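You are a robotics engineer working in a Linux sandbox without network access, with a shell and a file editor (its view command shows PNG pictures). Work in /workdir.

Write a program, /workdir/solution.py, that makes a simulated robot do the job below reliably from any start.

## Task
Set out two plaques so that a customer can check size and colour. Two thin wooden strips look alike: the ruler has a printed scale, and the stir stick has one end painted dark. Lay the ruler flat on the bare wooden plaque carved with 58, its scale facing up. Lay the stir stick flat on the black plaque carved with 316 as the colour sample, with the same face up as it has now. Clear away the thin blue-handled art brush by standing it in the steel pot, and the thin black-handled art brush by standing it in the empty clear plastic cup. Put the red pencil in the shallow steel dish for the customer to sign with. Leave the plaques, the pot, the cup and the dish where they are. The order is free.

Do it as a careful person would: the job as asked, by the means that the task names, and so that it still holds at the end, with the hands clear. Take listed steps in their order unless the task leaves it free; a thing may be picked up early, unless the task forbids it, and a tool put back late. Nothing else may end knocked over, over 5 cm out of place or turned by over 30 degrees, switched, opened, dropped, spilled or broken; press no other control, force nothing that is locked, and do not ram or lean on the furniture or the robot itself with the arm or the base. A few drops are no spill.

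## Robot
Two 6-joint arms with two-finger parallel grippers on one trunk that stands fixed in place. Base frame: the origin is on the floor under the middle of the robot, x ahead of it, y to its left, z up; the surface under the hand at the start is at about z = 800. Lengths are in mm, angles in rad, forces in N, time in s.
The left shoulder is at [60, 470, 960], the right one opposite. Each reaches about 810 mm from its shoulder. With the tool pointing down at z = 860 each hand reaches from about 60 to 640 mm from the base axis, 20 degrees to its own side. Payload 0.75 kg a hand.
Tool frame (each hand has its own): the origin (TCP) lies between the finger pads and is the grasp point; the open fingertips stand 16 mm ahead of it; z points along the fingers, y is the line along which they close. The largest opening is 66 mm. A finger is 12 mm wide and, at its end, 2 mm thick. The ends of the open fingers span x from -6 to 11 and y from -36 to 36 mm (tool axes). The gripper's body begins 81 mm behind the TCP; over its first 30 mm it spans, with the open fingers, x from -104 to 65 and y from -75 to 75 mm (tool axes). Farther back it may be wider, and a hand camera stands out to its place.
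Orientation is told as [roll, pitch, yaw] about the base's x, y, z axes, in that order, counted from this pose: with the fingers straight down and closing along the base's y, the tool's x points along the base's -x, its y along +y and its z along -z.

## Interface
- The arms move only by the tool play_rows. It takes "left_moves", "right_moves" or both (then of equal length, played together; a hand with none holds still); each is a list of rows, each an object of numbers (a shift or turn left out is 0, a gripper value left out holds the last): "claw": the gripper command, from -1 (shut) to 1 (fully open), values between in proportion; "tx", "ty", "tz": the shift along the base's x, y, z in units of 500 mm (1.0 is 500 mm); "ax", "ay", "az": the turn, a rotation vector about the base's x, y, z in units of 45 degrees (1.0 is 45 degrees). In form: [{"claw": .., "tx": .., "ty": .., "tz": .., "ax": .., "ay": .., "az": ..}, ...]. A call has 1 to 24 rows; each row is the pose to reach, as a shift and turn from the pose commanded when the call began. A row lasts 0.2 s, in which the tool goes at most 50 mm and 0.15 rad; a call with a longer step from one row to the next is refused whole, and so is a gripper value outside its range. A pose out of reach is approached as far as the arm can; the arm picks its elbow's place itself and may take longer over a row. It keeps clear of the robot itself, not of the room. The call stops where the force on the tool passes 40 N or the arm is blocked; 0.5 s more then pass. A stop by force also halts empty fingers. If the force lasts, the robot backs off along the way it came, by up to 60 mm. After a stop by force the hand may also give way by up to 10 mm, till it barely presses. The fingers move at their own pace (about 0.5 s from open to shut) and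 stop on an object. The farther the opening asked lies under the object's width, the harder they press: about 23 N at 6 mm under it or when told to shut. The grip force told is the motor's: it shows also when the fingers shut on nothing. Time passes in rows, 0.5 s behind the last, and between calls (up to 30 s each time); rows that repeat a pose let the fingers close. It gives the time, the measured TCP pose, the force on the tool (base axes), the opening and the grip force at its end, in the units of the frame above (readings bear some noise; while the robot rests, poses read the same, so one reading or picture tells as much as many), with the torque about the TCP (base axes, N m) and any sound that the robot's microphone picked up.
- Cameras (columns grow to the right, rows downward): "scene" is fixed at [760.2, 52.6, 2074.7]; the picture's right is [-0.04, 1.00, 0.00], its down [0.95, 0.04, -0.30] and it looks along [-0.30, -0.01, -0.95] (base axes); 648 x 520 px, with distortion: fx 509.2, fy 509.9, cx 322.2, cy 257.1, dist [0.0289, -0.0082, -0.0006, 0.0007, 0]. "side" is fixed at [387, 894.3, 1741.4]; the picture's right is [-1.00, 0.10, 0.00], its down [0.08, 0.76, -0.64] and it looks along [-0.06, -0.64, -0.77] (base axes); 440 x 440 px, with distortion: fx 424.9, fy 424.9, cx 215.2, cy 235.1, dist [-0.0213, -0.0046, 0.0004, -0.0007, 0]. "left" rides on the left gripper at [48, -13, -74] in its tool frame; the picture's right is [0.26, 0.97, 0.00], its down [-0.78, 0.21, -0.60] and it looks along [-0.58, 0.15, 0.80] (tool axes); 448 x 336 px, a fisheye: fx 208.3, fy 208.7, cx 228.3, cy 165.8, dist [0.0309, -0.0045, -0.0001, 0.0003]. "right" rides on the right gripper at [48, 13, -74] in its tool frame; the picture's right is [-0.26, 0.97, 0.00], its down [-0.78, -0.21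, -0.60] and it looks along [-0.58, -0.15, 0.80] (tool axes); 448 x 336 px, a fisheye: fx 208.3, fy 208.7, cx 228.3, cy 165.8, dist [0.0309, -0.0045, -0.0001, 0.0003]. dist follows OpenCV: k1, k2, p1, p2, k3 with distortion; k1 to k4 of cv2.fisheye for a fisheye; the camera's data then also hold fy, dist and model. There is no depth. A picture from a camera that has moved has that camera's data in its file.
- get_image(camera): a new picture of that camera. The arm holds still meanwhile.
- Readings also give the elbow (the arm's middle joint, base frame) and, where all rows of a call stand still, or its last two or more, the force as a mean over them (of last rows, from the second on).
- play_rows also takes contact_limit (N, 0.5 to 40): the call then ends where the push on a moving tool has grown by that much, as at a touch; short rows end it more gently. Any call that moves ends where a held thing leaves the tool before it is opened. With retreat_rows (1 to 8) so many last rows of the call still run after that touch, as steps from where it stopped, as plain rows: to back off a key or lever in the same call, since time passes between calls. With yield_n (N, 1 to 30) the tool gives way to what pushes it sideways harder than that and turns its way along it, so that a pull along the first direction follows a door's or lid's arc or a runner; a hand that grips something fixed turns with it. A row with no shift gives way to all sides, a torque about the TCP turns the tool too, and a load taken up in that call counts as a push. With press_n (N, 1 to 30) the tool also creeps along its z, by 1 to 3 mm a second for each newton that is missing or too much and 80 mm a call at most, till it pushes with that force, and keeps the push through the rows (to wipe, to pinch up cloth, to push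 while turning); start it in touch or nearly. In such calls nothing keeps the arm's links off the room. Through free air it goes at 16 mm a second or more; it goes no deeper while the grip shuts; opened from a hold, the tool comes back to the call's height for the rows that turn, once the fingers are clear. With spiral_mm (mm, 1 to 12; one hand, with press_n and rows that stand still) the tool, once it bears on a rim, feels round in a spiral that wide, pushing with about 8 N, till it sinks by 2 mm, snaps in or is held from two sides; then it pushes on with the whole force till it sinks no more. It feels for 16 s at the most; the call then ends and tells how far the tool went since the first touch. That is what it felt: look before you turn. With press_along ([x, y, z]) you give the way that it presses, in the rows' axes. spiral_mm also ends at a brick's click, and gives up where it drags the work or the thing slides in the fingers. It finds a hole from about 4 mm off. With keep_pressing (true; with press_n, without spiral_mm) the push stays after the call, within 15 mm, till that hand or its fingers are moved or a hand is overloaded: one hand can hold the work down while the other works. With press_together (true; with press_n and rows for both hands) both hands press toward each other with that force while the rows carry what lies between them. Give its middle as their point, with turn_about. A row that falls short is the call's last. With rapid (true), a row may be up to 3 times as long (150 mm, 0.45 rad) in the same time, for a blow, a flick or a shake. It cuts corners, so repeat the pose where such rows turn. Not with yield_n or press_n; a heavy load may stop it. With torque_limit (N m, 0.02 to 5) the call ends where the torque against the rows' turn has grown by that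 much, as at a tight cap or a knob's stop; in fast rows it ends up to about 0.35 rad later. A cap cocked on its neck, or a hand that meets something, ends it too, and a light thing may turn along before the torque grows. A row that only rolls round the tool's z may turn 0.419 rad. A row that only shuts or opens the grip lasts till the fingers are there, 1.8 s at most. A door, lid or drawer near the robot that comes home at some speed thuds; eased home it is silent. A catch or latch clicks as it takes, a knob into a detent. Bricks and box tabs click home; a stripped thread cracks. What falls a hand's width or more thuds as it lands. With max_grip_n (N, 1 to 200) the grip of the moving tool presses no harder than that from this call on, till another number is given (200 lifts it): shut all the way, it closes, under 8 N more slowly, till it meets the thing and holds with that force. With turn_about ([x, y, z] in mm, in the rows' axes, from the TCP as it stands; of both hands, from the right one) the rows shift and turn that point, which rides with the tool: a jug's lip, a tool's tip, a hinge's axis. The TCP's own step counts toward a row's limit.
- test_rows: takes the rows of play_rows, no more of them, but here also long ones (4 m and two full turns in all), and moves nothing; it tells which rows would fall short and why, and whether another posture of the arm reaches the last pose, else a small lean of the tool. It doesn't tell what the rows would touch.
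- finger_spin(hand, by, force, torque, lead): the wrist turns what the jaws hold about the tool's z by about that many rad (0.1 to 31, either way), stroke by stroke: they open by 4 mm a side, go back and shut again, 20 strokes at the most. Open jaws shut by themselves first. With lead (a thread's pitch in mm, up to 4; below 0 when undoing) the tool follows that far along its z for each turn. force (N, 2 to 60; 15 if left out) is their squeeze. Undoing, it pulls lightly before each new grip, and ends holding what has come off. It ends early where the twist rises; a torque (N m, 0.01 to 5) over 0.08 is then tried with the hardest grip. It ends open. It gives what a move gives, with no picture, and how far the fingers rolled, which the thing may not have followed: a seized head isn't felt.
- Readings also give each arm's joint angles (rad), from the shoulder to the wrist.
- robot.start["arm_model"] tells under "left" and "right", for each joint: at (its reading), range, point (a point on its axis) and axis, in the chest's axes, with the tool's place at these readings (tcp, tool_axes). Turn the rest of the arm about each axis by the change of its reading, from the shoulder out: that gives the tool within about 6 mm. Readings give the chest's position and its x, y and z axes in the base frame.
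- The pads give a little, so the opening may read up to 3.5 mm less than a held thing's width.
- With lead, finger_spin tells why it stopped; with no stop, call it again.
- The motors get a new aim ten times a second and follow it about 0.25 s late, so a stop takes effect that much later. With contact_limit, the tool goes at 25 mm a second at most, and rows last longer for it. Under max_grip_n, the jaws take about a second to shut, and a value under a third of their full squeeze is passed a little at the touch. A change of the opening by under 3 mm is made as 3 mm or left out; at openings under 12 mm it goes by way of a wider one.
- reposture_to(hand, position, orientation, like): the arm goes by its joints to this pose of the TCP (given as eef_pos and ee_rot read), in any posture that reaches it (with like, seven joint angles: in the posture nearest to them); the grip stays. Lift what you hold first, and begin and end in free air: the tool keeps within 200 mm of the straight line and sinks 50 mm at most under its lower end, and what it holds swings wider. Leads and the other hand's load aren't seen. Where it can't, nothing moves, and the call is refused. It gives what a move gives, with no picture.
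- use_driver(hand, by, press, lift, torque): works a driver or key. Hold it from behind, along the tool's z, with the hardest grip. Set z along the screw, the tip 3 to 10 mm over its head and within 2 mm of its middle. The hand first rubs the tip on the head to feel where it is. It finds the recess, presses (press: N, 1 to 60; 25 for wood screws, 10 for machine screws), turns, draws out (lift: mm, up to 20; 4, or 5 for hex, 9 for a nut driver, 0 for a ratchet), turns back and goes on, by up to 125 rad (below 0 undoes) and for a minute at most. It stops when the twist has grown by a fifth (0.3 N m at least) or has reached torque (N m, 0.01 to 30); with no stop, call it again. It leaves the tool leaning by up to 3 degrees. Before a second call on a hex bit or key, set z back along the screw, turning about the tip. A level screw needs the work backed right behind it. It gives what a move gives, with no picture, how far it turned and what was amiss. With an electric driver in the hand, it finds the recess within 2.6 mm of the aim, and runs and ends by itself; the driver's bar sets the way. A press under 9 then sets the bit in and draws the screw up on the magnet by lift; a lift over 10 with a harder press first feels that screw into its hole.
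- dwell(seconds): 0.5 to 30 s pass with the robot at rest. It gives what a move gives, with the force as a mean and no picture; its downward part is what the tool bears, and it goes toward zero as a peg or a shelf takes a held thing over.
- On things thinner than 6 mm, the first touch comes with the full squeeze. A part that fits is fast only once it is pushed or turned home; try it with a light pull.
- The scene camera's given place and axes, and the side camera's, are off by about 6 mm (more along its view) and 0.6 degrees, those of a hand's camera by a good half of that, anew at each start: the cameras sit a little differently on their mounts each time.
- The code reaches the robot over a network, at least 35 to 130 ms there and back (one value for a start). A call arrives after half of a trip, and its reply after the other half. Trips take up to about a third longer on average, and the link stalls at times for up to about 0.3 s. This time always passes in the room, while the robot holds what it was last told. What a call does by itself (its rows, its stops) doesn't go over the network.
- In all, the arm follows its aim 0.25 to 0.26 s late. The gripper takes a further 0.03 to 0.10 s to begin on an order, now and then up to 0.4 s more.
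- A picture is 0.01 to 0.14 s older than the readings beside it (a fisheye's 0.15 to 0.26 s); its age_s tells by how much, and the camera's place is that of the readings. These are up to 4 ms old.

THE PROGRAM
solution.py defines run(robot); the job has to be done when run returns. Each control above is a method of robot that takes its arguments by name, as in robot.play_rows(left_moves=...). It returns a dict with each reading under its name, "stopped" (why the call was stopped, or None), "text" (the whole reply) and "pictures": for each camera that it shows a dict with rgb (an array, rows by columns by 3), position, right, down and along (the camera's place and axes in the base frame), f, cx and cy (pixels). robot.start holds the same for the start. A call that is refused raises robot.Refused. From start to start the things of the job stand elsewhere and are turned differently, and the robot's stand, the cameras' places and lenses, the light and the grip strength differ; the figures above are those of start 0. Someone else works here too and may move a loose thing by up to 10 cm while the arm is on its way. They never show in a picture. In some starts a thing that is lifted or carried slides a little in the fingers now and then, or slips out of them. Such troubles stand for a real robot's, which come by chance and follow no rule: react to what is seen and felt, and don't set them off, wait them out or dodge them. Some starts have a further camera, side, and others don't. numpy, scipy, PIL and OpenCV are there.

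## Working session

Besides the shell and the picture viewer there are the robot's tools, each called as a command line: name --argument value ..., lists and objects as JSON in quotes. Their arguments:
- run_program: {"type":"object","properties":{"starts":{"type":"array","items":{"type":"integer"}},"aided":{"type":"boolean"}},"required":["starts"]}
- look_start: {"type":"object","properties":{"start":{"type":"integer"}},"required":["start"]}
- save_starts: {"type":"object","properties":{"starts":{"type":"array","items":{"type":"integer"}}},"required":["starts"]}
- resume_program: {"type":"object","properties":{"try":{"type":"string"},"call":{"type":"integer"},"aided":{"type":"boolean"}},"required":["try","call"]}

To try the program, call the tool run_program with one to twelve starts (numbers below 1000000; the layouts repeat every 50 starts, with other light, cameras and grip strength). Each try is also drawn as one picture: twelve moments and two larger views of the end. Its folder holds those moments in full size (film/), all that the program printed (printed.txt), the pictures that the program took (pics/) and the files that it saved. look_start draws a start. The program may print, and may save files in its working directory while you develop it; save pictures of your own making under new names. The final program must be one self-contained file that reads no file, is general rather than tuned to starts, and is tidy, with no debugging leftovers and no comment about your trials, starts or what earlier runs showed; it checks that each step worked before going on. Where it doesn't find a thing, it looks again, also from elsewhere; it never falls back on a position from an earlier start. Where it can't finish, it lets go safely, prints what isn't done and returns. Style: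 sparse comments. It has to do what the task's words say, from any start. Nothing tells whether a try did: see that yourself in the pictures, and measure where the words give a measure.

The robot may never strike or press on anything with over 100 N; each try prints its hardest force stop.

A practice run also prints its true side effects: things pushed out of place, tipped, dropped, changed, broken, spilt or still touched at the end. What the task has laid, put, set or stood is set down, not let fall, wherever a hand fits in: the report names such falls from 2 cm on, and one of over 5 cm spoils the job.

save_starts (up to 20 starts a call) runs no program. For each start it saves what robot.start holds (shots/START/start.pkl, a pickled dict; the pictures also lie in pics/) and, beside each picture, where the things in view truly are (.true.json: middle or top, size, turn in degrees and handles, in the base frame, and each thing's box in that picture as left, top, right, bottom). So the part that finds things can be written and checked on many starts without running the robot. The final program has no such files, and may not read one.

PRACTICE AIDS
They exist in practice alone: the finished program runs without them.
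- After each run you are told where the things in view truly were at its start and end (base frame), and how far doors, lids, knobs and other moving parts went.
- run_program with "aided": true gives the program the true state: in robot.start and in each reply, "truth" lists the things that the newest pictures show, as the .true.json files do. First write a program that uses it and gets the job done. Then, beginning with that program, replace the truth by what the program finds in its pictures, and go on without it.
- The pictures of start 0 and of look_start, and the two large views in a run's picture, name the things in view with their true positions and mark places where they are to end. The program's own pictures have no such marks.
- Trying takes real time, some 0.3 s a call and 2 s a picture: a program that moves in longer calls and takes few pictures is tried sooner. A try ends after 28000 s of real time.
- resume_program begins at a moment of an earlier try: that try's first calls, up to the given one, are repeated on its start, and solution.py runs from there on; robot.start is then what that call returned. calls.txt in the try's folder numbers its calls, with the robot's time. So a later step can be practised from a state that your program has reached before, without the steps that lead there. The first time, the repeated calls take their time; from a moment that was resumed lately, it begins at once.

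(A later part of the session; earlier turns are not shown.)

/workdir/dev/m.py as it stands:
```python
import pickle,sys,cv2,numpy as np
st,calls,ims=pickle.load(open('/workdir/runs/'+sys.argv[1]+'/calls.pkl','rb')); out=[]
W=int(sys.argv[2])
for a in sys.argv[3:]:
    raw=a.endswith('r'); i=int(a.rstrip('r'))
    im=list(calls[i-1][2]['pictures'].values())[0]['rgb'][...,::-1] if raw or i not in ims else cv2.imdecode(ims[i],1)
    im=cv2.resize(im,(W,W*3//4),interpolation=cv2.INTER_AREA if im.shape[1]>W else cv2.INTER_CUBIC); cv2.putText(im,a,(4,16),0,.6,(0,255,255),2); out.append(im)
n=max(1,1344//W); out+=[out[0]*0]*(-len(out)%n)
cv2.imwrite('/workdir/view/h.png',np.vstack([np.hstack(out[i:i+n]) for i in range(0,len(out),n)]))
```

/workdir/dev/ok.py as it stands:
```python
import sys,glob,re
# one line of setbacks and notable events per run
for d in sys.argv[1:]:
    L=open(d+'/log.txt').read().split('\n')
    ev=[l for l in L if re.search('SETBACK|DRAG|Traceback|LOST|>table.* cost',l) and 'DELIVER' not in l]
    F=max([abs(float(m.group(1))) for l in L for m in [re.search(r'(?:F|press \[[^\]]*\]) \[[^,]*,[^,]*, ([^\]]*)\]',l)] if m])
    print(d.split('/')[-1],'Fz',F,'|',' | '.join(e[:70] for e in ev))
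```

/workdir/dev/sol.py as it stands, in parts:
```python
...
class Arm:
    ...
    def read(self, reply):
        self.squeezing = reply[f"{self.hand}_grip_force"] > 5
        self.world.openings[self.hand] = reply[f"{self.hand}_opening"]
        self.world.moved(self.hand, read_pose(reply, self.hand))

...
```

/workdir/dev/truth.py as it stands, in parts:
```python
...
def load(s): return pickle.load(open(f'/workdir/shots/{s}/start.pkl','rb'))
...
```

run_program --starts '[128,129,130,131,132,133,134,135,136,137,139,170]' --aided true

```text
start 128: the program ran to its end; ended at 282 s after 167 calls; force stops 0; side effects: ruler tipped; picture: runs/023_start128/film.png
truly, at the start (base frame, mm): ruler middle [484.0, -335.0, 801.0], turned -101.0 degrees; bare plaque middle [714.0, -341.0, 809.0], turned -87.0 degrees; stir stick middle [476.0, 201.0, 802.0], turned -92.0 degrees; black plaque middle [610.0, 160.0, 809.0], turned -90.0 degrees; art brush middle [351.0, 264.0, 805.0], turned 127.0 degrees; brush pot middle [455.0, -64.0, 852.0], turned -91.0 degrees; art brush middle [320.0, -421.0, 805.0], turned 88.0 degrees; mixing cup middle [381.0, -171.0, 843.0], turned 176.0 degrees; pencil middle [382.0, 79.0, 804.0], turned -64.0 degrees; steel parts dish middle [520.0, 559.0, 820.0], turned 49.0 degrees
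truly, at the end (base frame, mm): ruler middle [683.0, -341.0, 821.0], turned -87.0 degrees; bare plaque middle [714.0, -341.0, 809.0], turned -87.0 degrees; stir stick middle [602.0, 184.0, 821.0], turned -90.0 degrees; black plaque middle [610.0, 161.0, 809.0], turned -90.0 degrees; art brush middle [478.0, -78.0, 899.0], turned -30.0 degrees; brush pot middle [455.0, -64.0, 852.0], turned -91.0 degrees; art brush middle [341.0, -161.0, 891.0], turned 166.0 degrees; mixing cup middle [381.0, -171.0, 843.0], turned 176.0 degrees; pencil middle [482.0, 559.0, 833.0], turned 0.0 degrees; steel parts dish middle [520.0, 559.0, 820.0], turned 49.0 degrees
truly, parts that move: right table drawer slides from 0 (shut) to 320 (open) mm: 0 at the start, 0 to 0 on the way, 0 at the end; middle table drawer slides from 0 (shut) to 320 (open) mm: 0 at the start, 0 to 0 on the way, 0 at the end
Trying again: the ruler slipped out of the fingers.

start 129: the program ran to its end; ended at 184 s after 129 calls; force stops 0; side effects: none; picture: runs/023_start129/film.png
truly, at the start (base frame, mm): ruler middle [470.0, -320.0, 801.0], turned -90.0 degrees; bare plaque middle [614.0, -354.0, 809.0], turned 78.0 degrees; stir stick middle [470.0, 190.0, 802.0], turned -90.0 degrees; black plaque middle [596.0, 134.0, 809.0], turned 86.0 degrees; art brush middle [375.0, 351.0, 805.0], turned 76.0 degrees; brush pot middle [422.0, -24.0, 852.0], turned -166.0 degrees; art brush middle [389.0, -324.0, 805.0], turned -119.0 degrees; mixing cup middle [349.0, -146.0, 843.0], turned 175.0 degrees; pencil middle [360.0, 94.0, 804.0], turned -163.0 degrees; steel parts dish middle [524.0, 437.0, 820.0], turned 96.0 degrees
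truly, at the end (base frame, mm): ruler middle [613.0, -357.0, 821.0], turned -102.0 degrees; bare plaque middle [614.0, -354.0, 809.0], turned 78.0 degrees; stir stick middle [587.0, 155.0, 821.0], turned -94.0 degrees; black plaque middle [596.0, 135.0, 809.0], turned 86.0 degrees; art brush middle [448.0, -29.0, 899.0], turned -11.0 degrees; brush pot middle [422.0, -24.0, 852.0], turned -166.0 degrees; art brush middle [359.0, -185.0, 890.0], turned -77.0 degrees; mixing cup middle [349.0, -145.0, 843.0], turned 176.0 degrees; pencil middle [511.0, 402.0, 833.0], turned -106.0 degrees; steel parts dish middle [524.0, 437.0, 820.0], turned 96.0 degrees
truly, parts that move: right table drawer slides from 0 (shut) to 320 (open) mm: 0 at the start, 0 to 0 on the way, 0 at the end

start 130: the program ran to its end; ended at 235 s after 146 calls; force stops 0; side effects: none; picture: runs/023_start130/film.png
truly, at the start (base frame, mm): ruler middle [453.0, -545.0, 801.0], turned -95.0 degrees; bare plaque middle [625.0, -389.0, 809.0], turned 88.0 degrees; stir stick middle [470.0, 90.0, 802.0], turned -90.0 degrees; black plaque middle [610.0, 61.0, 809.0], turned -90.0 degrees; art brush middle [363.0, 175.0, 805.0], turned 82.0 degrees; brush pot middle [461.0, -121.0, 852.0], turned -99.0 degrees; art brush middle [331.0, -525.0, 805.0], turned 105.0 degrees; mixing cup middle [340.0, -263.0, 843.0], turned 128.0 degrees; pencil middle [357.0, -82.0, 804.0], turned -88.0 degrees; steel parts dish middle [379.0, 408.0, 820.0], turned -162.0 degrees; right table drawer middle [511.0, -305.0, 701.0], slid to 0.0 (shut 0.0, open 320.0)
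truly, at the end (base frame, mm): ruler middle [625.0, -387.0, 821.0], turned -92.0 degrees; bare plaque middle [625.0, -389.0, 809.0], turned 88.0 degrees; stir stick middle [601.0, 84.0, 821.0], turned -90.0 degrees; black plaque middle [610.0, 60.0, 809.0], turned -90.0 degrees; art brush middle [483.0, -135.0, 899.0], turned -28.0 degrees; brush pot middle [461.0, -121.0, 852.0], turned -99.0 degrees; art brush middle [300.0, -253.0, 891.0], turned 164.0 degrees; mixing cup middle [340.0, -263.0, 843.0], turned 128.0 degrees; pencil middle [352.0, 433.0, 833.0], turned -46.0 degrees; steel parts dish middle [379.0, 408.0, 820.0], turned -162.0 degrees
truly, parts that move: right table drawer slides from 0 (shut) to 320 (open) mm: 0 at the start, 0 to 0 on the way, 0 at the end; middle table drawer slides from 0 (shut) to 320 (open) mm: 0 at the start, 0 to 0 on the way, 0 at the end

start 131: the program ran to its end; ended at 253 s after 170 calls; force stops 0; side effects: none; picture: runs/023_start131/film.png
truly, at the start (base frame, mm): ruler middle [420.0, -420.0, 801.0], turned -90.0 degrees; bare plaque middle [560.0, -400.0, 809.0], turned -90.0 degrees; stir stick middle [429.0, 56.0, 802.0], turned 78.0 degrees; black plaque middle [560.0, 60.0, 809.0], turned -90.0 degrees; art brush middle [347.0, 219.0, 805.0], turned -93.0 degrees; brush pot middle [450.0, -160.0, 852.0], turned -90.0 degrees; art brush middle [309.0, -541.0, 805.0], turned 125.0 degrees; mixing cup middle [315.0, -291.0, 843.0], turned -145.0 degrees; pencil middle [314.0, -42.0, 804.0], turned 97.0 degrees; steel parts dish middle [462.0, 369.0, 820.0], turned -178.0 degrees
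truly, at the end (base frame, mm): ruler middle [559.0, -404.0, 821.0], turned -90.0 degrees; bare plaque middle [560.0, -400.0, 809.0], turned -90.0 degrees; stir stick middle [551.0, 81.0, 821.0], turned 90.0 degrees; black plaque middle [560.0, 61.0, 809.0], turned -90.0 degrees; art brush middle [469.0, -178.0, 899.0], turned -45.0 degrees; brush pot middle [450.0, -160.0, 852.0], turned -90.0 degrees; art brush middle [276.0, -279.0, 890.0], turned 164.0 degrees; mixing cup middle [315.0, -291.0, 843.0], turned -145.0 degrees; pencil middle [426.0, 390.0, 835.0], turned 150.0 degrees; steel parts dish middle [462.0, 369.0, 820.0], turned -178.0 degrees
Trying again: the ruler slipped out of the fingers.

start 132: the program ran to its end; ended at 238 s after 152 calls; force stops 0; side effects: none; picture: runs/023_start132/film.png
truly, at the start (base frame, mm): ruler middle [457.0, -462.0, 801.0], turned -90.0 degrees; bare plaque middle [598.0, -464.0, 809.0], turned 90.0 degrees; stir stick middle [420.0, 90.0, 802.0], turned -90.0 degrees; black plaque middle [571.0, 64.0, 809.0], turned -91.0 degrees; art brush middle [307.0, 231.0, 805.0], turned 53.0 degrees; brush pot middle [434.0, -131.0, 852.0], turned 62.0 degrees; art brush middle [339.0, -528.0, 805.0], turned 99.0 degrees; mixing cup middle [286.0, -256.0, 843.0], turned -121.0 degrees; pencil middle [291.0, -91.0, 804.0], turned -120.0 degrees; steel parts dish middle [474.0, 444.0, 820.0], turned 8.0 degrees
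truly, at the end (base frame, mm): ruler middle [597.0, -466.0, 821.0], turned -90.0 degrees; bare plaque middle [598.0, -464.0, 809.0], turned 90.0 degrees; stir stick middle [552.0, 82.0, 821.0], turned -91.0 degrees; black plaque middle [571.0, 64.0, 809.0], turned -91.0 degrees; art brush middle [456.0, -146.0, 899.0], turned -31.0 degrees; brush pot middle [434.0, -131.0, 852.0], turned 62.0 degrees; art brush middle [245.0, -261.0, 890.0], turned -174.0 degrees; mixing cup middle [286.0, -256.0, 843.0], turned -121.0 degrees; pencil middle [456.0, 473.0, 832.0], turned -60.0 degrees; steel parts dish middle [474.0, 444.0, 820.0], turned 8.0 degrees

start 133: the program ran to its end; ended at 216 s after 142 calls; force stops 0; side effects: none; picture: runs/023_start133/film.png
truly, at the start (base frame, mm): ruler middle [431.0, -362.0, 801.0], turned -84.0 degrees; bare plaque middle [587.0, -456.0, 809.0], turned -82.0 degrees; stir stick middle [429.0, 170.0, 802.0], turned -94.0 degrees; black plaque middle [560.0, 110.0, 809.0], turned -90.0 degrees; art brush middle [317.0, 147.0, 805.0], turned -99.0 degrees; brush pot middle [490.0, -153.0, 852.0], turned -93.0 degrees; art brush middle [334.0, -490.0, 805.0], turned 66.0 degrees; mixing cup middle [300.0, -215.0, 843.0], turned -34.0 degrees; pencil middle [309.0, -24.0, 804.0], turned -151.0 degrees; steel parts dish middle [420.0, 463.0, 820.0], turned 48.0 degrees
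truly, at the end (base frame, mm): ruler middle [587.0, -454.0, 821.0], turned -82.0 degrees; bare plaque middle [587.0, -456.0, 809.0], turned -82.0 degrees; stir stick middle [560.0, 130.0, 821.0], turned -90.0 degrees; black plaque middle [560.0, 111.0, 809.0], turned -90.0 degrees; art brush middle [516.0, -154.0, 899.0], turned 1.0 degrees; brush pot middle [490.0, -153.0, 852.0], turned -93.0 degrees; art brush middle [259.0, -215.0, 890.0], turned 178.0 degrees; mixing cup middle [300.0, -215.0, 843.0], turned -34.0 degrees; pencil middle [431.0, 500.0, 833.0], turned -106.0 degrees; steel parts dish middle [420.0, 463.0, 820.0], turned 48.0 degrees
Trying again: the black brush is not where it was.

start 134: the program ran to its end; ended at 226 s after 156 calls; force stops 0; side effects: none; picture: runs/023_start134/film.png
truly, at the start (base frame, mm): ruler middle [420.0, -370.0, 801.0], turned -90.0 degrees; bare plaque middle [632.0, -386.0, 809.0], turned 84.0 degrees; stir stick middle [387.0, 143.0, 802.0], turned -90.0 degrees; black plaque middle [560.0, 111.0, 809.0], turned -90.0 degrees; art brush middle [312.0, 224.0, 805.0], turned 108.0 degrees; brush pot middle [489.0, -161.0, 852.0], turned 178.0 degrees; art brush middle [298.0, -478.0, 805.0], turned -120.0 degrees; mixing cup middle [300.0, -211.0, 843.0], turned 137.0 degrees; pencil middle [320.0, -44.0, 804.0], turned -74.0 degrees; steel parts dish middle [392.0, 451.0, 820.0], turned -166.0 degrees
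truly, at the end (base frame, mm): ruler middle [622.0, -386.0, 821.0], turned -96.0 degrees; bare plaque middle [632.0, -386.0, 809.0], turned 84.0 degrees; stir stick middle [558.0, 131.0, 821.0], turned -90.0 degrees; black plaque middle [560.0, 111.0, 809.0], turned -90.0 degrees; art brush middle [513.0, -173.0, 899.0], turned -28.0 degrees; brush pot middle [489.0, -161.0, 852.0], turned 178.0 degrees; art brush middle [299.0, -252.0, 890.0], turned -91.0 degrees; mixing cup middle [300.0, -211.0, 843.0], turned 137.0 degrees; pencil middle [353.0, 461.0, 834.0], turned -15.0 degrees; steel parts dish middle [392.0, 451.0, 820.0], turned -166.0 degrees

start 135: the program ran to its end; ended at 212 s after 148 calls; force stops 0; side effects: none; picture: runs/023_start135/film.png
truly, at the start (base frame, mm): ruler middle [420.0, -370.0, 801.0], turned -90.0 degrees; bare plaque middle [592.0, -417.0, 809.0], turned 114.0 degrees; stir stick middle [430.0, 115.0, 802.0], turned -89.0 degrees; black plaque middle [560.0, 111.0, 809.0], turned -90.0 degrees; art brush middle [290.0, 238.0, 805.0], turned 117.0 degrees; brush pot middle [450.0, -110.0, 852.0], turned -90.0 degrees; art brush middle [350.0, -488.0, 805.0], turned -114.0 degrees; mixing cup middle [278.0, -202.0, 843.0], turned 98.0 degrees; pencil middle [312.0, -34.0, 804.0], turned 50.0 degrees; steel parts dish middle [410.0, 449.0, 820.0], turned 166.0 degrees
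truly, at the end (base frame, mm): ruler middle [595.0, -424.0, 821.0], turned -66.0 degrees; bare plaque middle [592.0, -417.0, 809.0], turned 114.0 degrees; stir stick middle [556.0, 130.0, 821.0], turned -90.0 degrees; black plaque middle [560.0, 111.0, 809.0], turned -90.0 degrees; art brush middle [473.0, -122.0, 899.0], turned -30.0 degrees; brush pot middle [450.0, -110.0, 852.0], turned -90.0 degrees; art brush middle [286.0, -242.0, 890.0], turned -78.0 degrees; mixing cup middle [278.0, -202.0, 843.0], turned 98.0 degrees; pencil middle [401.0, 489.0, 834.0], turned 105.0 degrees; steel parts dish middle [410.0, 449.0, 820.0], turned 166.0 degrees

start 136: the program ran to its end; ended at 226 s after 152 calls; force stops 0; side effects: none; picture: runs/023_start136/film.png
truly, at the start (base frame, mm): ruler middle [480.0, -497.0, 801.0], turned -103.0 degrees; bare plaque middle [610.0, -350.0, 809.0], turned -90.0 degrees; stir stick middle [469.0, 95.0, 802.0], turned 71.0 degrees; black plaque middle [610.0, 110.0, 809.0], turned -90.0 degrees; art brush middle [429.0, 340.0, 805.0], turned -153.0 degrees; brush pot middle [500.0, -110.0, 852.0], turned -90.0 degrees; art brush middle [329.0, -480.0, 805.0], turned 98.0 degrees; mixing cup middle [380.0, -190.0, 843.0], turned -90.0 degrees; pencil middle [311.0, -45.0, 804.0], turned 99.0 degrees; steel parts dish middle [504.0, 514.0, 820.0], turned -90.0 degrees
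truly, at the end (base frame, mm): ruler middle [611.0, -344.0, 821.0], turned -90.0 degrees; bare plaque middle [610.0, -350.0, 809.0], turned -90.0 degrees; stir stick middle [600.0, 134.0, 821.0], turned 90.0 degrees; black plaque middle [609.0, 111.0, 809.0], turned -90.0 degrees; art brush middle [526.0, -117.0, 899.0], turned -14.0 degrees; brush pot middle [500.0, -110.0, 852.0], turned -90.0 degrees; art brush middle [340.0, -182.0, 890.0], turned 167.0 degrees; mixing cup middle [380.0, -190.0, 843.0], turned -90.0 degrees; pencil middle [468.0, 522.0, 833.0], turned 166.0 degrees; steel parts dish middle [504.0, 514.0, 820.0], turned -90.0 degrees
truly, parts that move: right table drawer slides from 0 (shut) to 320 (open) mm: 0 at the start, 0 to 0 on the way, 0 at the end; middle table drawer slides from 0 (shut) to 320 (open) mm: 0 at the start, 0 to 0 on the way, 0 at the end

start 137: the program ran to its end; ended at 190 s after 127 calls; force stops 0; side effects: none; picture: runs/023_start137/film.png
truly, at the start (base frame, mm): ruler middle [489.0, -380.0, 801.0], turned 96.0 degrees; bare plaque middle [628.0, -343.0, 809.0], turned 86.0 degrees; stir stick middle [468.0, 162.0, 802.0], turned -98.0 degrees; black plaque middle [610.0, 160.0, 809.0], turned -90.0 degrees; art brush middle [352.0, 333.0, 805.0], turned -94.0 degrees; brush pot middle [500.0, -60.0, 852.0], turned -90.0 degrees; art brush middle [387.0, -462.0, 805.0], turned -116.0 degrees; mixing cup middle [361.0, -146.0, 843.0], turned 169.0 degrees; pencil middle [375.0, 10.0, 804.0], turned -111.0 degrees; steel parts dish middle [496.0, 508.0, 820.0], turned 114.0 degrees
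truly, at the end (base frame, mm): ruler middle [619.0, -347.0, 821.0], turned 86.0 degrees; bare plaque middle [628.0, -343.0, 809.0], turned 86.0 degrees; stir stick middle [601.0, 187.0, 821.0], turned -90.0 degrees; black plaque middle [610.0, 160.0, 809.0], turned -90.0 degrees; art brush middle [508.0, -85.0, 899.0], turned -74.0 degrees; brush pot middle [500.0, -60.0, 852.0], turned -90.0 degrees; art brush middle [369.0, -186.0, 891.0], turned -77.0 degrees; mixing cup middle [361.0, -146.0, 843.0], turned 169.0 degrees; pencil middle [479.0, 542.0, 833.0], turned -61.0 degrees; steel parts dish middle [496.0, 508.0, 820.0], turned 114.0 degrees
truly, parts that move: right table drawer slides from 0 (shut) to 320 (open) mm: 0 at the start, 0 to 0 on the way, 0 at the end; middle table drawer slides from 0 (shut) to 320 (open) mm: 0 at the start, 0 to 0 on the way, 0 at the end

start 139: the program ran to its end; ended at 239 s after 153 calls; force stops 0; side effects: none; picture: runs/023_start139/film.png
truly, at the start (base frame, mm): ruler middle [453.0, -509.0, 801.0], turned -82.0 degrees; bare plaque middle [587.0, -403.0, 809.0], turned -95.0 degrees; stir stick middle [470.0, 90.0, 802.0], turned -90.0 degrees; black plaque middle [610.0, 61.0, 809.0], turned -90.0 degrees; art brush middle [423.0, 155.0, 805.0], turned -101.0 degrees; brush pot middle [463.0, -109.0, 852.0], turned -5.0 degrees; art brush middle [343.0, -438.0, 805.0], turned -67.0 degrees; mixing cup middle [330.0, -166.0, 843.0], turned -97.0 degrees; pencil middle [327.0, 30.0, 804.0], turned -63.0 degrees; steel parts dish middle [489.0, 445.0, 820.0], turned -41.0 degrees; right table drawer middle [511.0, -305.0, 701.0], slid to 0.0 (shut 0.0, open 320.0)
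truly, at the end (base frame, mm): ruler middle [587.0, -401.0, 821.0], turned -95.0 degrees; bare plaque middle [587.0, -403.0, 809.0], turned -95.0 degrees; stir stick middle [601.0, 77.0, 821.0], turned -90.0 degrees; black plaque middle [610.0, 61.0, 809.0], turned -90.0 degrees; art brush middle [488.0, -116.0, 899.0], turned -10.0 degrees; brush pot middle [463.0, -109.0, 852.0], turned -5.0 degrees; art brush middle [344.0, -204.0, 890.0], turned -71.0 degrees; mixing cup middle [330.0, -165.0, 843.0], turned -97.0 degrees; pencil middle [452.0, 454.0, 833.0], turned -15.0 degrees; steel parts dish middle [489.0, 445.0, 820.0], turned -41.0 degrees
truly, parts that move: right table drawer slides from 0 (shut) to 320 (open) mm: 0 at the start, 0 to 0 on the way, 0 at the end; middle table drawer slides from 0 (shut) to 320 (open) mm: 0 at the start, 0 to 0 on the way, 0 at the end
Trying again: the ruler is not where it was.

start 170: the program ran to its end; ended at 273 s after 188 calls; force stops 1, the hardest at 40 N; side effects: none; picture: runs/023_start170/film.png
truly, at the start (base frame, mm): ruler middle [420.0, -370.0, 801.0], turned -90.0 degrees; bare plaque middle [562.0, -450.0, 809.0], turned -89.0 degrees; stir stick middle [452.0, 141.0, 802.0], turned -91.0 degrees; black plaque middle [560.0, 110.0, 809.0], turned -90.0 degrees; art brush middle [314.0, 241.0, 805.0], turned 94.0 degrees; brush pot middle [473.0, -166.0, 852.0], turned 83.0 degrees; art brush middle [300.0, -395.0, 805.0], turned 86.0 degrees; mixing cup middle [296.0, -185.0, 843.0], turned -108.0 degrees; pencil middle [386.0, -68.0, 804.0], turned -180.0 degrees; steel parts dish middle [482.0, 460.0, 820.0], turned -175.0 degrees
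truly, at the end (base frame, mm): ruler middle [562.0, -448.0, 821.0], turned -88.0 degrees; bare plaque middle [562.0, -450.0, 809.0], turned -89.0 degrees; stir stick middle [553.0, 129.0, 821.0], turned -90.0 degrees; black plaque middle [560.0, 110.0, 809.0], turned -90.0 degrees; art brush middle [498.0, -176.0, 899.0], turned -27.0 degrees; brush pot middle [473.0, -166.0, 852.0], turned 83.0 degrees; art brush middle [258.0, -198.0, 890.0], turned -161.0 degrees; mixing cup middle [297.0, -185.0, 843.0], turned -108.0 degrees; pencil middle [446.0, 457.0, 833.0], turned -179.0 degrees; steel parts dish middle [482.0, 460.0, 820.0], turned -175.0 degrees
```

View /workdir/runs/023_start128/film.png

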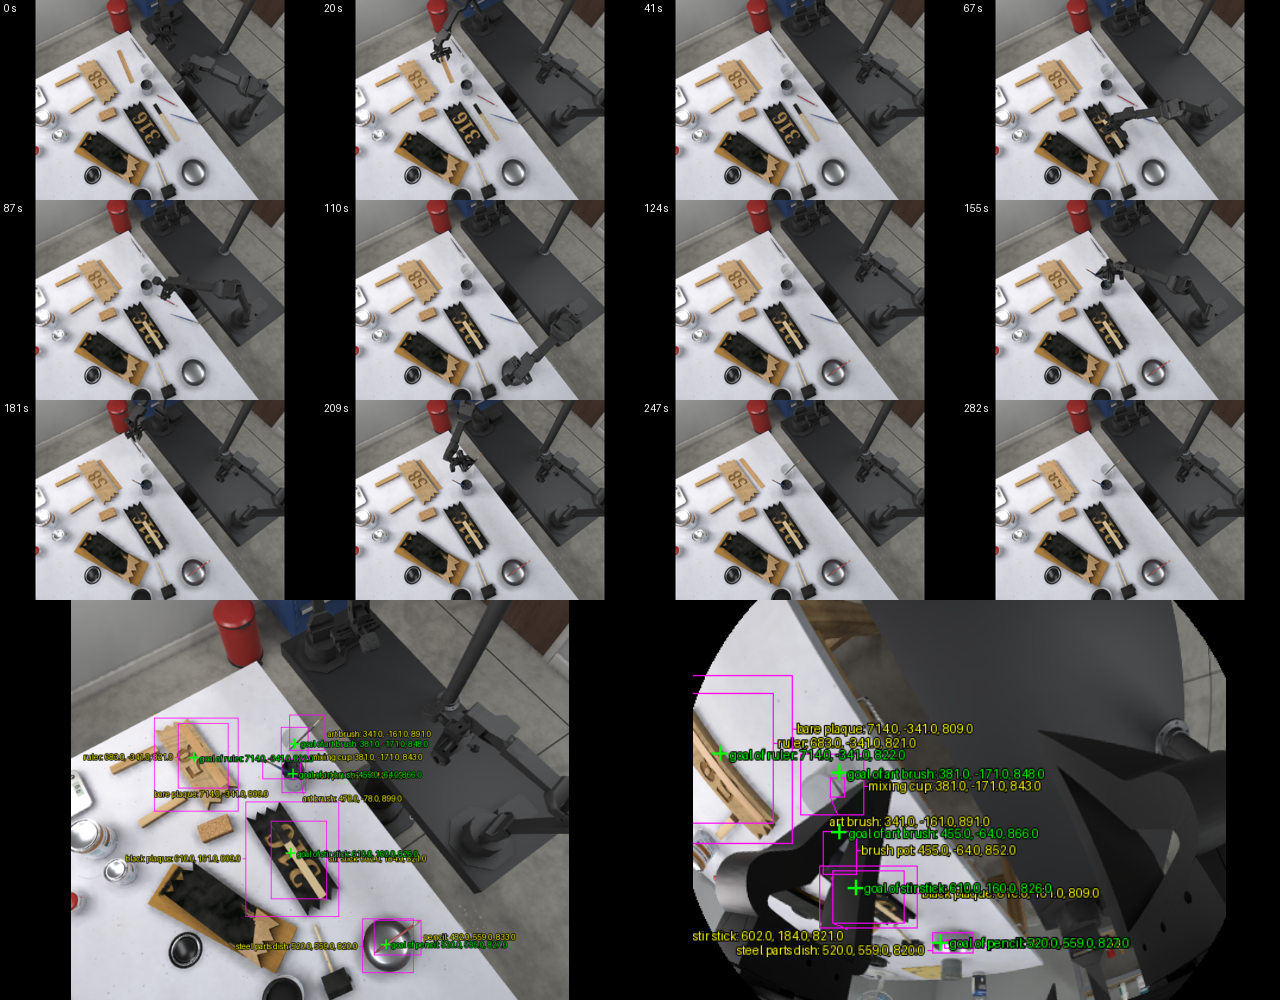

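```bash
cd /workdir; python dev/ok.py runs/023_*| cut -c1-250; grep -n "ruler" runs/023_start128/log.txt | grep -v "look scene\|SURVEY" | cut -c1-260 | head -50; grep -n SETBACK runs/023_start128/log.txt
```

```text
023_start128 Fz 18.2 | [18] SETBACK the ruler slipped out of the fingers | [133] DRAG ruler>bare plaque right cost 39 spot 0 pitch 0 flip 1 goal 
023_start129 Fz 16.0 | 
023_start130 Fz 17.4 | [80] PICK blue brush>table left cost 12 spot -12 pitch 0 flip 0 goal [
023_start131 Fz 19.6 | [17] SETBACK the ruler slipped out of the fingers | [97] PICK blue brush>table left cost 12 spot -12 pitch 0 flip 0 goal [
023_start132 Fz 17.2 | [80] PICK blue brush>table left cost 12 spot -12 pitch 0 flip 0 goal [
023_start133 Fz 18.6 | [113] SETBACK the black brush is not where it was
023_start134 Fz 15.9 | [81] PICK blue brush>table left cost 13 spot -12 pitch 0 flip 0 goal [
023_start135 Fz 18.3 | 
023_start136 Fz 19.7 | [78] PICK blue brush>table left cost 12 spot -12 pitch 0 flip 0 goal [
023_start137 Fz 19.9 | 
023_start139 Fz 18.2 | [10] SETBACK the ruler is not where it was | [84] PICK blue brush>table left cost 12 spot -12 pitch 0 flip 0 goal [
023_start170 Fz 17.1 | [57] PICK pencil>table right cost 11 spot -12 pitch 0 flip 0 goal [0.  | [113] PICK blue brush>table left cost 12 spot -12 pitch 0 flip 0 goal  | [170] SETBACK the right arm did not finish a move (stopped in row 1 (r
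6:[3] FOUND {'bare plaque': [0.94, 710.1, -338.81, 1.62], 'black plaque': [0.98, 603.17, 167.26, 1.57], 'ruler': [1.0, 481.34, -330.58, 1.36], 'stir stick': [0.99, 473.66, 204.92, 4.66], 'pencil': [1.0, 377.44, 82.34, 5.13], 'blue brush': [1.0, 348.99, 264.76,
12:[3] PICK ruler>bare plaque right cost 7 spot -15 pitch 0 flip 1 goal [ 0.  20.  30.1]
14:[6] look right barepla:28/28 blackbr:36/36 e:9/9 cup:34/42 fingers:40/40 nearedg:22/22 ruler:75/75 e:5/5 sideedg:10/10  dr [-1.1  3.4  0.8][ 3.2  0.3 -5. ]
16:[8] look right barepla:21/21 blackbr:20/20 e:6/6 cup:3/6 fingers:40/40 nearedg:18/18 ruler:74/74 e:5/5 sideedg:15/15  dr [ 0.   0.4 -0.1][0.  0.1 0. ]
19:[11] look right blackbr:11/11 fingers:40/40 nearedg:7/7 ruler:69/69 e:5/5 sideedg:17/17  dr [ 0.6 -0.1  0.2][ 0.  -0.2 -0. ]
27:[17] look right barepla:5/5 blackbr:17/17 e:3/3 nearedg:10/10 ruler:52/52 e:5/5 sideedg:13/13  dr [-0.6  0.2 -0.6][-0.   0.1 -0.1] grip [-0.8 -0.   0.4][-0.   0.4  0. ] est-true [-0.2  2.3 -1. ] tilt 0/0 yaw 79/-101.0
28:[17] DELIVER ruler>bare plaque right cost 8 spot -13 pitch 0 flip 1 goal [-20.   20.   30.1]
30:[18] SETBACK the ruler slipped out of the fingers
34:[22] FOUND {'ruler': [0.85, 614.61, -335.79, 1.62]}
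35:[22] SEAT ruler 800.0 [0. 0. 0.]
70:[49] look left barepla:15/18 blackpl:38/38 bluebru:14/17 e:0/3 fingers:38/40 nearedg:15/15 pencil:48/48 e:6/6 pot:12/12 ruler:9/12 e:3/3 sideedg:1/1  dl [1.7 0.9 1.1][-0.5  0.1 -0. ]
77:[56] look left barepla:3/3 blackpl:8/8 bluebru:9/10 e:3/3 fingers:40/40 nearedg:8/8 pencil:35/48 e:6/6 ruler:2/4 e:2/2  dl [ 0.4 -1.1 -0.9][-0.1  0.3 -0.3]
85:[62] look left barepla:0/1 blackpl:19/19 bluebru:13/13 e:3/3 nearedg:11/11 pencil:15/15 e:3/3 ruler:0/0  dl [ 0.1 -0.2  0.1][-0.  -0.1 -0. ] grip [-0.8 -0.  -0.4][0.2 0.4 0. ] est-true [-2.   2.5  0.5] tilt -0/6 yaw -64/-64.0
121:[90] look left barepla:34/34 bluebru:11/11 e:3/3 pot:3/3 ruler:34/34 e:5/5 sideedg:25/25  dl [-0.8 -0.1  0.1][-0.2  0.6 -0. ] grip [-0.6 -0.   0.3][ 0.4 -0.2 -0. ] est-true [-2.6  2.7  1.3] tilt 60/60 yaw -29/-29.0
124:[93] look left barepla:36/38 blackbr:4/4 e:3/3 blackpl:21/21 bluebru:11/11 e:3/3 nearedg:1/1 pot:2/2 ruler:44/44 e:5/5 sideedg:28/28  dl [-0.1 -0.   0.8][-0.   0.1  0. ] grip [-0.6 -0.   0.3][ 0.1 -0.3 -0. ] est-true [-2.5  2.6  2.4] tilt 62/62 yaw -29/-29
173:[133] DRAG ruler>bare plaque right cost 39 spot 0 pitch 0 flip 1 goal [ 596.2 -338.5  800. ] [-22.   -1.4   0. ]
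175:[135] look right barepla:40/40 nearedg:13/13 ruler:39/39  dr [-0.9 -0.2  0.1][ 0.  -0.1 -0. ]
178:[138] look right barepla:11/11 nearedg:2/2 ruler:22/22  dr [ 0.  -0.   0.1][ 0. -0. -0.]
188:[145] FOUND {'ruler': [1.0, 594.75, -339.34, 1.62]}
189:[145] SEAT ruler 800.0 [0. 0. 0.]
192:[145] PICK ruler>bare plaque right cost 9 spot -15 pitch 0 flip 1 goal [-20.   20.   30.1]
194:[147] look right barepla:30/30 fingers:40/40 nearedg:13/13 ruler:74/74 e:5/5 sideedg:17/17  dr [-0.1  0.7 -0.5][ 0.1  0.1 -0. ]
198:[151] look right barepla:10/10 fingers:38/40 ruler:71/71 e:5/5 sideedg:20/20  dr [-0.6  0.3  0.2][ 0. -0.  0.]
206:[157] look right barepla:12/12 nearedg:3/3 ruler:49/49 e:5/5 sideedg:14/14  dr [ 0.2 -0.  -0.2][-0.  -0.1  0. ] grip [-1.1 -0.   0.4][-0.2  0.2 -0. ] est-true [-2.3  1.4 -0.5] tilt 0/180 yaw 94/-86.0
207:[157] DELIVER ruler>bare plaque right cost 8 spot -14 pitch -0 flip 1 goal [ 0.  30.  30.1]
209:[159] look right barepla:41/41 ruler:46/49 sideedg:8/8  dr [-0.5  0.7 -0.3][ 0.1  0.  -0.1] grip [-1.1  0.   0.3][-0.2  0.2 -0. ] est-true [-2.1  1.3 -0.3] tilt 0/159 yaw 93/-87.0
217:[167] FOUND {'ruler': [0.5, 672.98, -350.27, 1.62]}
30:[18] SETBACK the ruler slipped out of the fingers
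```

```bash
cd /workdir; python - <<'E'
import pickle
st,calls,_=pickle.load(open('/workdir/runs/023_start128/calls.pkl','rb'))
last=None
for i,(n,k,r) in enumerate(calls):
    t=[x for x in r.get('truth',[]) if x['name']=='ruler']
    if t:
        s=(t[0]['centre'],t[0]['yaw'],t[0]['tilt'])
        if s!=last: print(i+1,n,s)
        last=s
print(t or [x for x in st['truth'] if x['name']=='ruler'])
print(calls[17][1]); print(calls[17][2]['text'][:900])
E
sed -n 24,36p runs/023_start128/log.txt | cut -c1-200; python dev/m.py 023_start128 672 11r 17r 147r 151r
```

```text
1 play_rows ([484.0, -335.0, 801.0], -101.0, 0)
15 play_rows ([482.0, -335.0, 802.0], -101.0, 0)
16 play_rows ([484.0, -335.0, 836.0], -101.0, 0)
18 play_rows ([621.0, -340.0, 801.0], -86.0, 180)
140 play_rows ([622.0, -339.0, 801.0], -86.0, 180)
142 play_rows ([607.0, -341.0, 801.0], -86.0, 180)
143 play_rows ([599.0, -343.0, 801.0], -86.0, 180)
155 play_rows ([598.0, -343.0, 802.0], -86.0, 180)
156 play_rows ([599.0, -343.0, 835.0], -86.0, 180)
158 play_rows ([682.0, -340.0, 868.0], -87.0, 159)
161 play_rows ([683.0, -342.0, 846.0], -87.0, 159)
162 play_rows ([682.0, -341.0, 833.0], -87.0, 159)
163 play_rows ([683.0, -341.0, 821.0], -87.0, 180)
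[{'name': 'ruler', 'centre': [683.0, -341.0, 821.0], 'size': [312.0, 34.0, 3.0], 'yaw': -87.0, 'tilt': 180, 'foot_top_z': [819.0, 824.0]}]
{'right_moves': [{'tx': 0.05335032369264798, 'ty': 0.000976264389945186, 'tz': 0.005105686974643959, 'ax': 0.0032411684718490655, 'ay': -0.045490029805132746, 'az': 0.03461532969894126}, {'tx': 0.10495138277427565, 'ty': 6.643975800068347e-05, 'tz': 0.009937534092747, 'ax': 0.00396491735214932, 'ay': -0.0912504676360534, 'az': 0.06879449042615933}, {'tx': 0.15465462339416, 'ty': -0.0026844874946493746, 'tz': 0.014504918076321928, 'ax': 0.0021720460480378423, 'ay': -0.13718367479504293, 'az': 0.10250895790945111}, {'tx': 0.20231647817589113, 'ty': -0.007224146512021435, 'tz': 0.01881887630732035, 'ax': -0.0021333834935827124, 'ay': -0.18319234188298228, 'az': 0.13573043224523734}, {'tx': 0.2477988531551972, 'ty': -0.013493018511879087, 'tz': 0.022892034559939475, 'ax': -0.008944051243125894, 'ay': -0.22917956864002667, 'az': 0.16843082791943143}, {'tx': 0.29096959706246717, 'ty': -0.021424700784459447, 'tz': 0.02673852928472138, 'ax': -0.018249383499856584, 'ay': -0.27504894471985375, 'az': 0.20058226501280588}, {'tx': 0.33170295122120874, 'ty': -0.030946197144815075, 'tz': 0.030373924734128196, 'ax': -0.030035557372578833, 'ay': -0.32070463153623574, 'az': 0.23215706162866223}, {'tx': 0.3698799784017482, 'ty': -0.0419782337192446, 'tz': 0.033815125234400056, 'ax': -0.04428550545247895, 'ay': -0.3660514453154247, 'az': 0.26312772758306696}, {'tx': 0.4053889690439945, 'ty': -0.0544355988475163, 'tz': 0.03708028292260678, 'ax': -0.060978920809858825, 'ay': -0.41099494148244503, 'az': 0.2934669594004151}, {'tx': 0.4053889690439945, 'ty': -0.0544355988475163, 'tz': 0.03708028292260678, 'ax': -0.060978920809858825, 'ay': -0.41099494148244503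, 'az': 0.2934669594004151}]}
clock: 31.8
left_eef_pos: [105.3, 226.1, 1098.0]
left_ee_rot: [0.007, -0.003, -1.393]
left_force: [0.2, -1.6, 2.0]
left_ft_torque: [0.12, 0.09, -0.01]
left_opening: 65.9
left_grip_force: 0.0
left_joint angles: [1.393, -0.361, 0.0, 1.812, -0.007, 1.688, -0.002]
left_elbow: [51.1, 520.0, 1262.0]
right_eef_pos: [633.7, -361.2, 879.9]
right_ee_rot: [0.257, -0.044, -1.494]
right_force: [-9.9, -2.4, -1.9]
right_ft_torque: [0.1, -0.34, 0.05]
right_opening: 0.0
right_grip_force: 22.7
right_joint angles: [0.213, 0.724, 0.0, 1.093, -0.087, 1.079, 1.731]
right_elbow: [298.0, -418.0, 1144.9]
right joints allow a turn about the tool's z of: [1.222, -4.712]
chest position: [0.0, 0.0, 959.9]
chest axes: [[1.0, 0.0, 0.0], [0.0, 1.0, 0.0], [0.0, 0.0, 1.0]]
stopped in row 7 (right hand): the held thing left the tool; the commanded pose is now the measured one
[15]  press [479.4, -350.8, 815.7] [-4.1, -0.5, 5.3] 32.9 26.9
[15]  jaws 0 -> 32.9 32.7 [ 479.6 -349.3  816.2] 
[16]  move r  [ 480. -349.  851.] err [ 1.8 -0.2 -0.8] [-0.1  0.  -0. ] F [0.6, 0.1, -9.8] o 32.9 t 28.9
[17] look right barepla:5/5 blackbr:17/17 e:3/3 nearedg:10/10 ruler:52/52 e:5/5 sideedg:13/13  dr [-0.6  0.2 -0.6][-0.   0.1 -0.1] grip [-0.8 -0.   0.4][-0.   0.4  0. ] est-true [-0.2  2.3 -1. ] tilt 
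[17] DELIVER ruler>bare plaque right cost 8 spot -13 pitch 0 flip 1 goal [-20.   20.   30.1]
[18] TEXT stopped in row 7 (right hand): the held thing left the tool; the commanded pose is now the measured one
[18] SETBACK the ruler slipped out of the fingers
[19]  move r  [ 633. -361.  940.] err [-0.4  0.1  4.7] [ 0.2 -0.7 -0. ] F [1.6, -0.9, -8.1] o 0.0 t 34.8
[21]  move r  [ 105. -225. 1100.] err [1.6 0.9 0.5] [-0.3  0.4  0.1] F [3.8, 12.1, 4.8] o 65.9 t 41.1
[22] look scene barepla:40/44 blackbr:32/33 e:8/9 blackpl:54/54 bluebru:37/37 e:9/9 cup:32/38 dish:46/47 nearedg:68/68 pencil:26/26 e:6/6 pot:20/21 ruler:0/50 e:0/10 sideedg:27/27 stirsti:57/57 e:8/8 
[22] FOUND {'ruler': [0.85, 614.61, -335.79, 1.62]}
[22] SEAT ruler 800.0 [0. 0. 0.]
[22] look scene barepla:41/44 blackbr:32/33 e:8/9 blackpl:54/54 bluebru:37/37 e:9/9 cup:32/38 dish:46/47 nearedg:68/68 pencil:26/26 e:6/6 pot:21/21 ruler:51/51 e:10/10 sideedg:27/27 stirsti:57/57 e:8/
```

View /workdir/view/h.png

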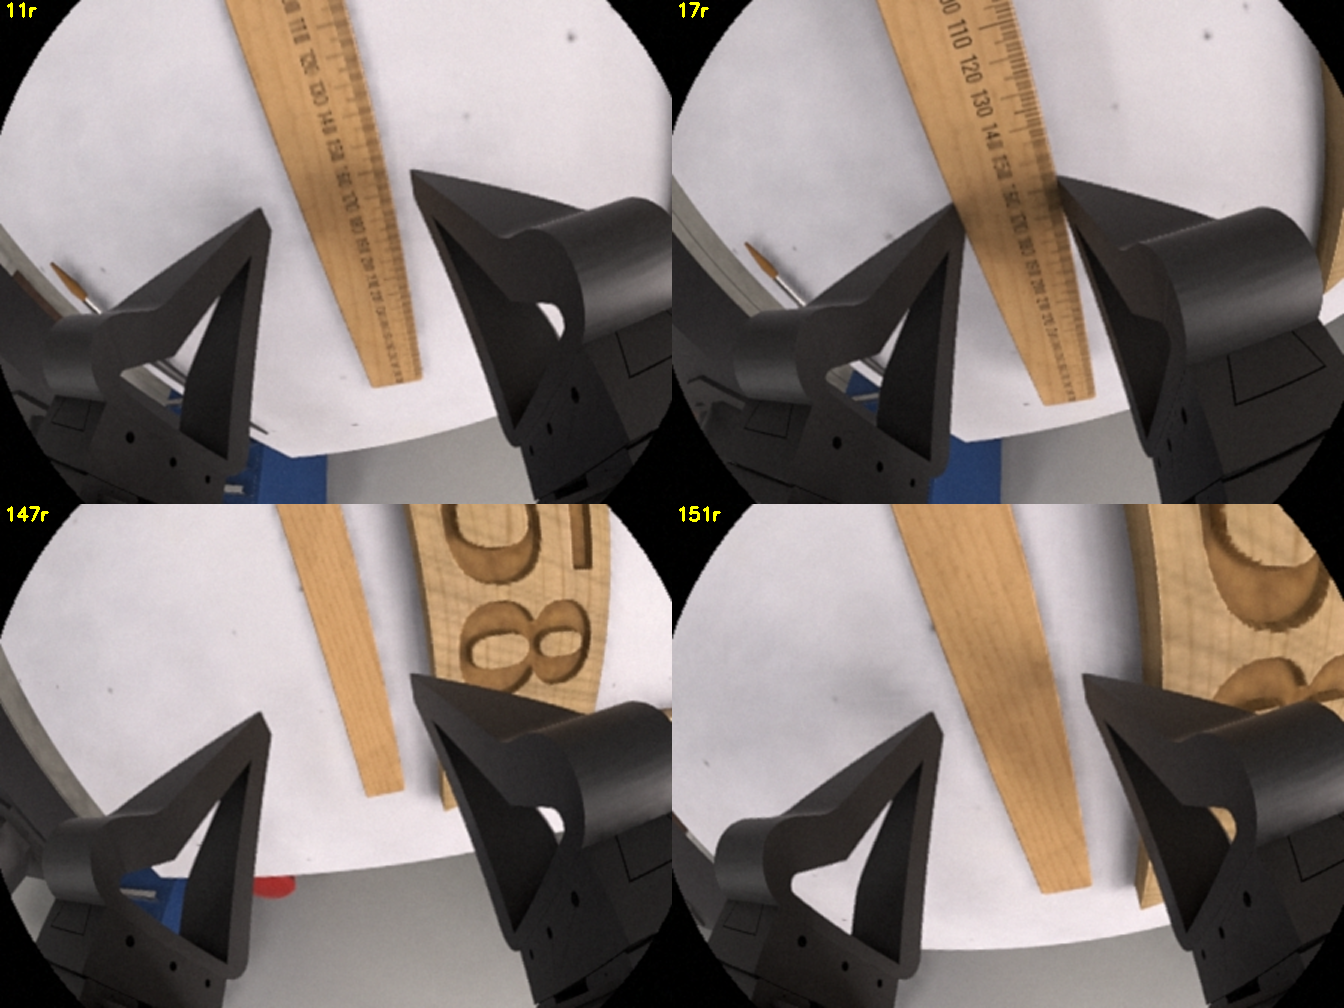

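```bash
cd /workdir; python - <<'E'
import pickle,glob,re
n=0
for d in sorted(glob.glob('/workdir/runs/0[012]*')):
    try: L=open(d+'/log.txt').read()
    except: continue
    if int(d.split('/')[-1][:3])<8: continue
    n+=1
    ev=re.findall(r'\[(\d+)\] SETBACK the ([a-z ]+) (slipped|has shifted)',L)
    if not ev: continue
    st,calls,_=pickle.load(open(d+'/calls.pkl','rb'))
    o=[]
    for i,name,kind in ev:
        i=int(i); tn={'blue brush':'art brush','black brush':'art brush'}.get(name,name)
        def tr(j):
            return [(x['centre'],x['tilt']) for x in calls[j][2].get('truth',[]) if x['name']==tn]
        after=next((tr(j) for j in range(min(i+2,len(calls)-1),min(i+8,len(calls))) if tr(j)),None)
        m=re.search(r'stopped in row (\d+)',calls[i-1][2]['text'])
        h='left' if 'left_moves' in calls[i-1][1] else 'right'
        o.append((name,kind,m and m.group(1),round(calls[i-1][2][h+'_eef_pos'][2]-816),after))
    print(d.split('/')[-1],o)
print(n)
E
```

```text
008_start10 [('ruler', 'slipped', '9', 57, [([526.0, -414.0, 821.0], 0)])]
009_start10 [('stir stick', 'slipped', '3', 23, [([573.0, 165.0, 821.0], 0)])]
009_start17 [('stir stick', 'slipped', '6', 57, [([544.0, 164.0, 821.0], 0)])]
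010_start17 [('stir stick', 'slipped', '7', 29, [([439.0, 202.0, 802.0], 0)])]Traceback (most recent call last):
  File "<stdin>", line 19, in <module>
KeyError: 'right_eef_pos'
```

```bash
cd /workdir; cat > dev/slips.py <<'E'
import pickle,glob,re
n=0
for d in sorted(glob.glob('/workdir/runs/0*')):
    try: L=open(d+'/log.txt').read()
    except: continue
    if int(d.split('/')[-1][:3])<8: continue
    n+=1
    ev=re.findall(r'\[(\d+)\] SETBACK the ([a-z ]+) (slipped|has shifted)',L)
    if not ev: continue
    st,calls,_=pickle.load(open(d+'/calls.pkl','rb'))
    o=[]
    for i,name,kind in ev:
        i=int(i); tn={'blue brush':'art brush','black brush':'art brush'}.get(name,name)
        def tr(j):
            return [(x['centre'],x['tilt']) for x in calls[j][2].get('truth',[]) if x['name']==tn]
        after=next((tr(j) for j in range(min(i+2,len(calls)-1),min(i+8,len(calls))) if tr(j)),None)
        m=re.search(r'stopped in row (\d+)',calls[i-1][2]['text'])
        h='left' if 'left_moves' in calls[i-1][1] else 'right'
        o.append((name,kind,m and m.group(1),round(calls[i-1][2].get(h+'_eef_pos',[0,0,0])[2]-816),after))
    print(d.split('/')[-1],o)
print(n)
E
python dev/slips.py
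```

```text
008_start10 [('ruler', 'slipped', '9', 57, [([526.0, -414.0, 821.0], 0)])]
009_start10 [('stir stick', 'slipped', '3', 23, [([573.0, 165.0, 821.0], 0)])]
009_start17 [('stir stick', 'slipped', '6', 57, [([544.0, 164.0, 821.0], 0)])]
010_start17 [('stir stick', 'slipped', '7', 29, [([439.0, 202.0, 802.0], 0)])]
011_start19 [('blue brush', 'has shifted', None, -816, [([114.0, -181.0, 1078.0], 8), ([324.0, -446.0, 805.0], 0)])]
011_start24 [('pencil', 'has shifted', None, -816, [([114.0, 208.0, 1079.0], 31)]), ('pencil', 'has shifted', None, -816, [([111.0, 211.0, 1081.0], 32)])]
012_start34 [('stir stick', 'slipped', '3', 43, [([554.0, 119.0, 821.0], 0)])]
012_start35 [('stir stick', 'slipped', '7', 31, [([431.0, 117.0, 802.0], 0)])]
012_start39 [('ruler', 'slipped', '6', 71, [([492.0, -490.0, 801.0], 0)]), ('ruler', 'slipped', '4', 58, [([485.0, -493.0, 801.0], 0)])]
014_start50 [('ruler', 'slipped', '2', 47, [([677.0, -345.0, 821.0], 0)]), ('stir stick', 'slipped', '18', 369, [([429.0, 218.0, 806.0], 11)])]
014_start52 [('ruler', 'slipped', '9', 54, [([593.0, -392.0, 821.0], 0)]), ('ruler', 'slipped', '11', 207, [([568.0, -172.0, 801.0], 0)]), ('ruler', 'slipped', '13', 60, [([591.0, -252.0, 822.0], 1)])]
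014_start56 [('pencil', 'has shifted', None, -816, [([118.0, 198.0, 1084.0], 30)])]
015_start51 [('ruler', 'slipped', '6', 62, [([478.0, -362.0, 801.0], 0)])]
015_start59 [('black brush', 'has shifted', None, -816, [([504.0, -26.0, 899.0], 56), ([351.0, -355.0, 814.0], 21)])]
015_start60 [('blue brush', 'has shifted', None, -816, [([337.0, 253.0, 815.0], 5), ([373.0, -335.0, 805.0], 0)])]
016_start59 [('blue brush', 'has shifted', None, -816, [([386.0, 300.0, 1077.0], 7), ([348.0, -350.0, 805.0], 0)])]
017_start69 [('ruler', 'slipped', '12', 121, [([610.0, -346.0, 821.0], 0)])]
017_start70 [('stir stick', 'has shifted', None, -816, [([433.0, 139.0, 1066.0], 3)]), ('blue brush', 'has shifted', None, -816, [([340.0, 40.0, 1078.0], 38), ([300.0, -395.0, 805.0], 0)])]
019_start69 [('ruler', 'slipped', '5', 61, [([547.0, -337.0, 820.0], 0)])]
019_start75 [('ruler', 'slipped', '8', 58, [([579.0, -360.0, 821.0], 0)])]
020_start83 [('blue brush', 'has shifted', None, -816, [([296.0, 91.0, 1078.0], 18), ([334.0, -490.0, 805.0], 0)])]
021_start101 [('ruler', 'has shifted', None, -816, [([619.0, -368.0, 821.0], 0)]), ('ruler', 'slipped', '5', 77, [([619.0, -368.0, 821.0], 0)]), ('ruler', 'has shifted', None, -816, [([518.0, -371.0, 1077.0], 9)]), ('black brush', 'has shifted', None, -816, [([445.0, -103.0, 899.0], 55), ([281.0, -323.0, 1078.0], 11)]), ('black brush', 'has shifted', None, -816, [([445.0, -103.0, 899.0], 55), ([281.0, -321.0, 1079.0], 24)])]
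021_start86 [('stir stick', 'slipped', '8', 35, [([457.0, 103.0, 802.0], 0)])]
021_start87 [('stir stick', 'slipped', '8', 34, [([459.0, 165.0, 802.0], 0)])]
022_start116 [('ruler', 'slipped', '5', 57, [([423.0, -376.0, 801.0], 0)])]
022_start119 [('ruler', 'slipped', '4', 58, [([520.0, -408.0, 801.0], 0)])]
022_start126 [('stir stick', 'slipped', '8', 36, [([485.0, 130.0, 802.0], 0)])]
023_start128 [('ruler', 'slipped', '7', 64, [([621.0, -340.0, 801.0], 180)])]
023_start131 [('ruler', 'slipped', '7', 37, [([424.0, -420.0, 801.0], 0)])]
127
```

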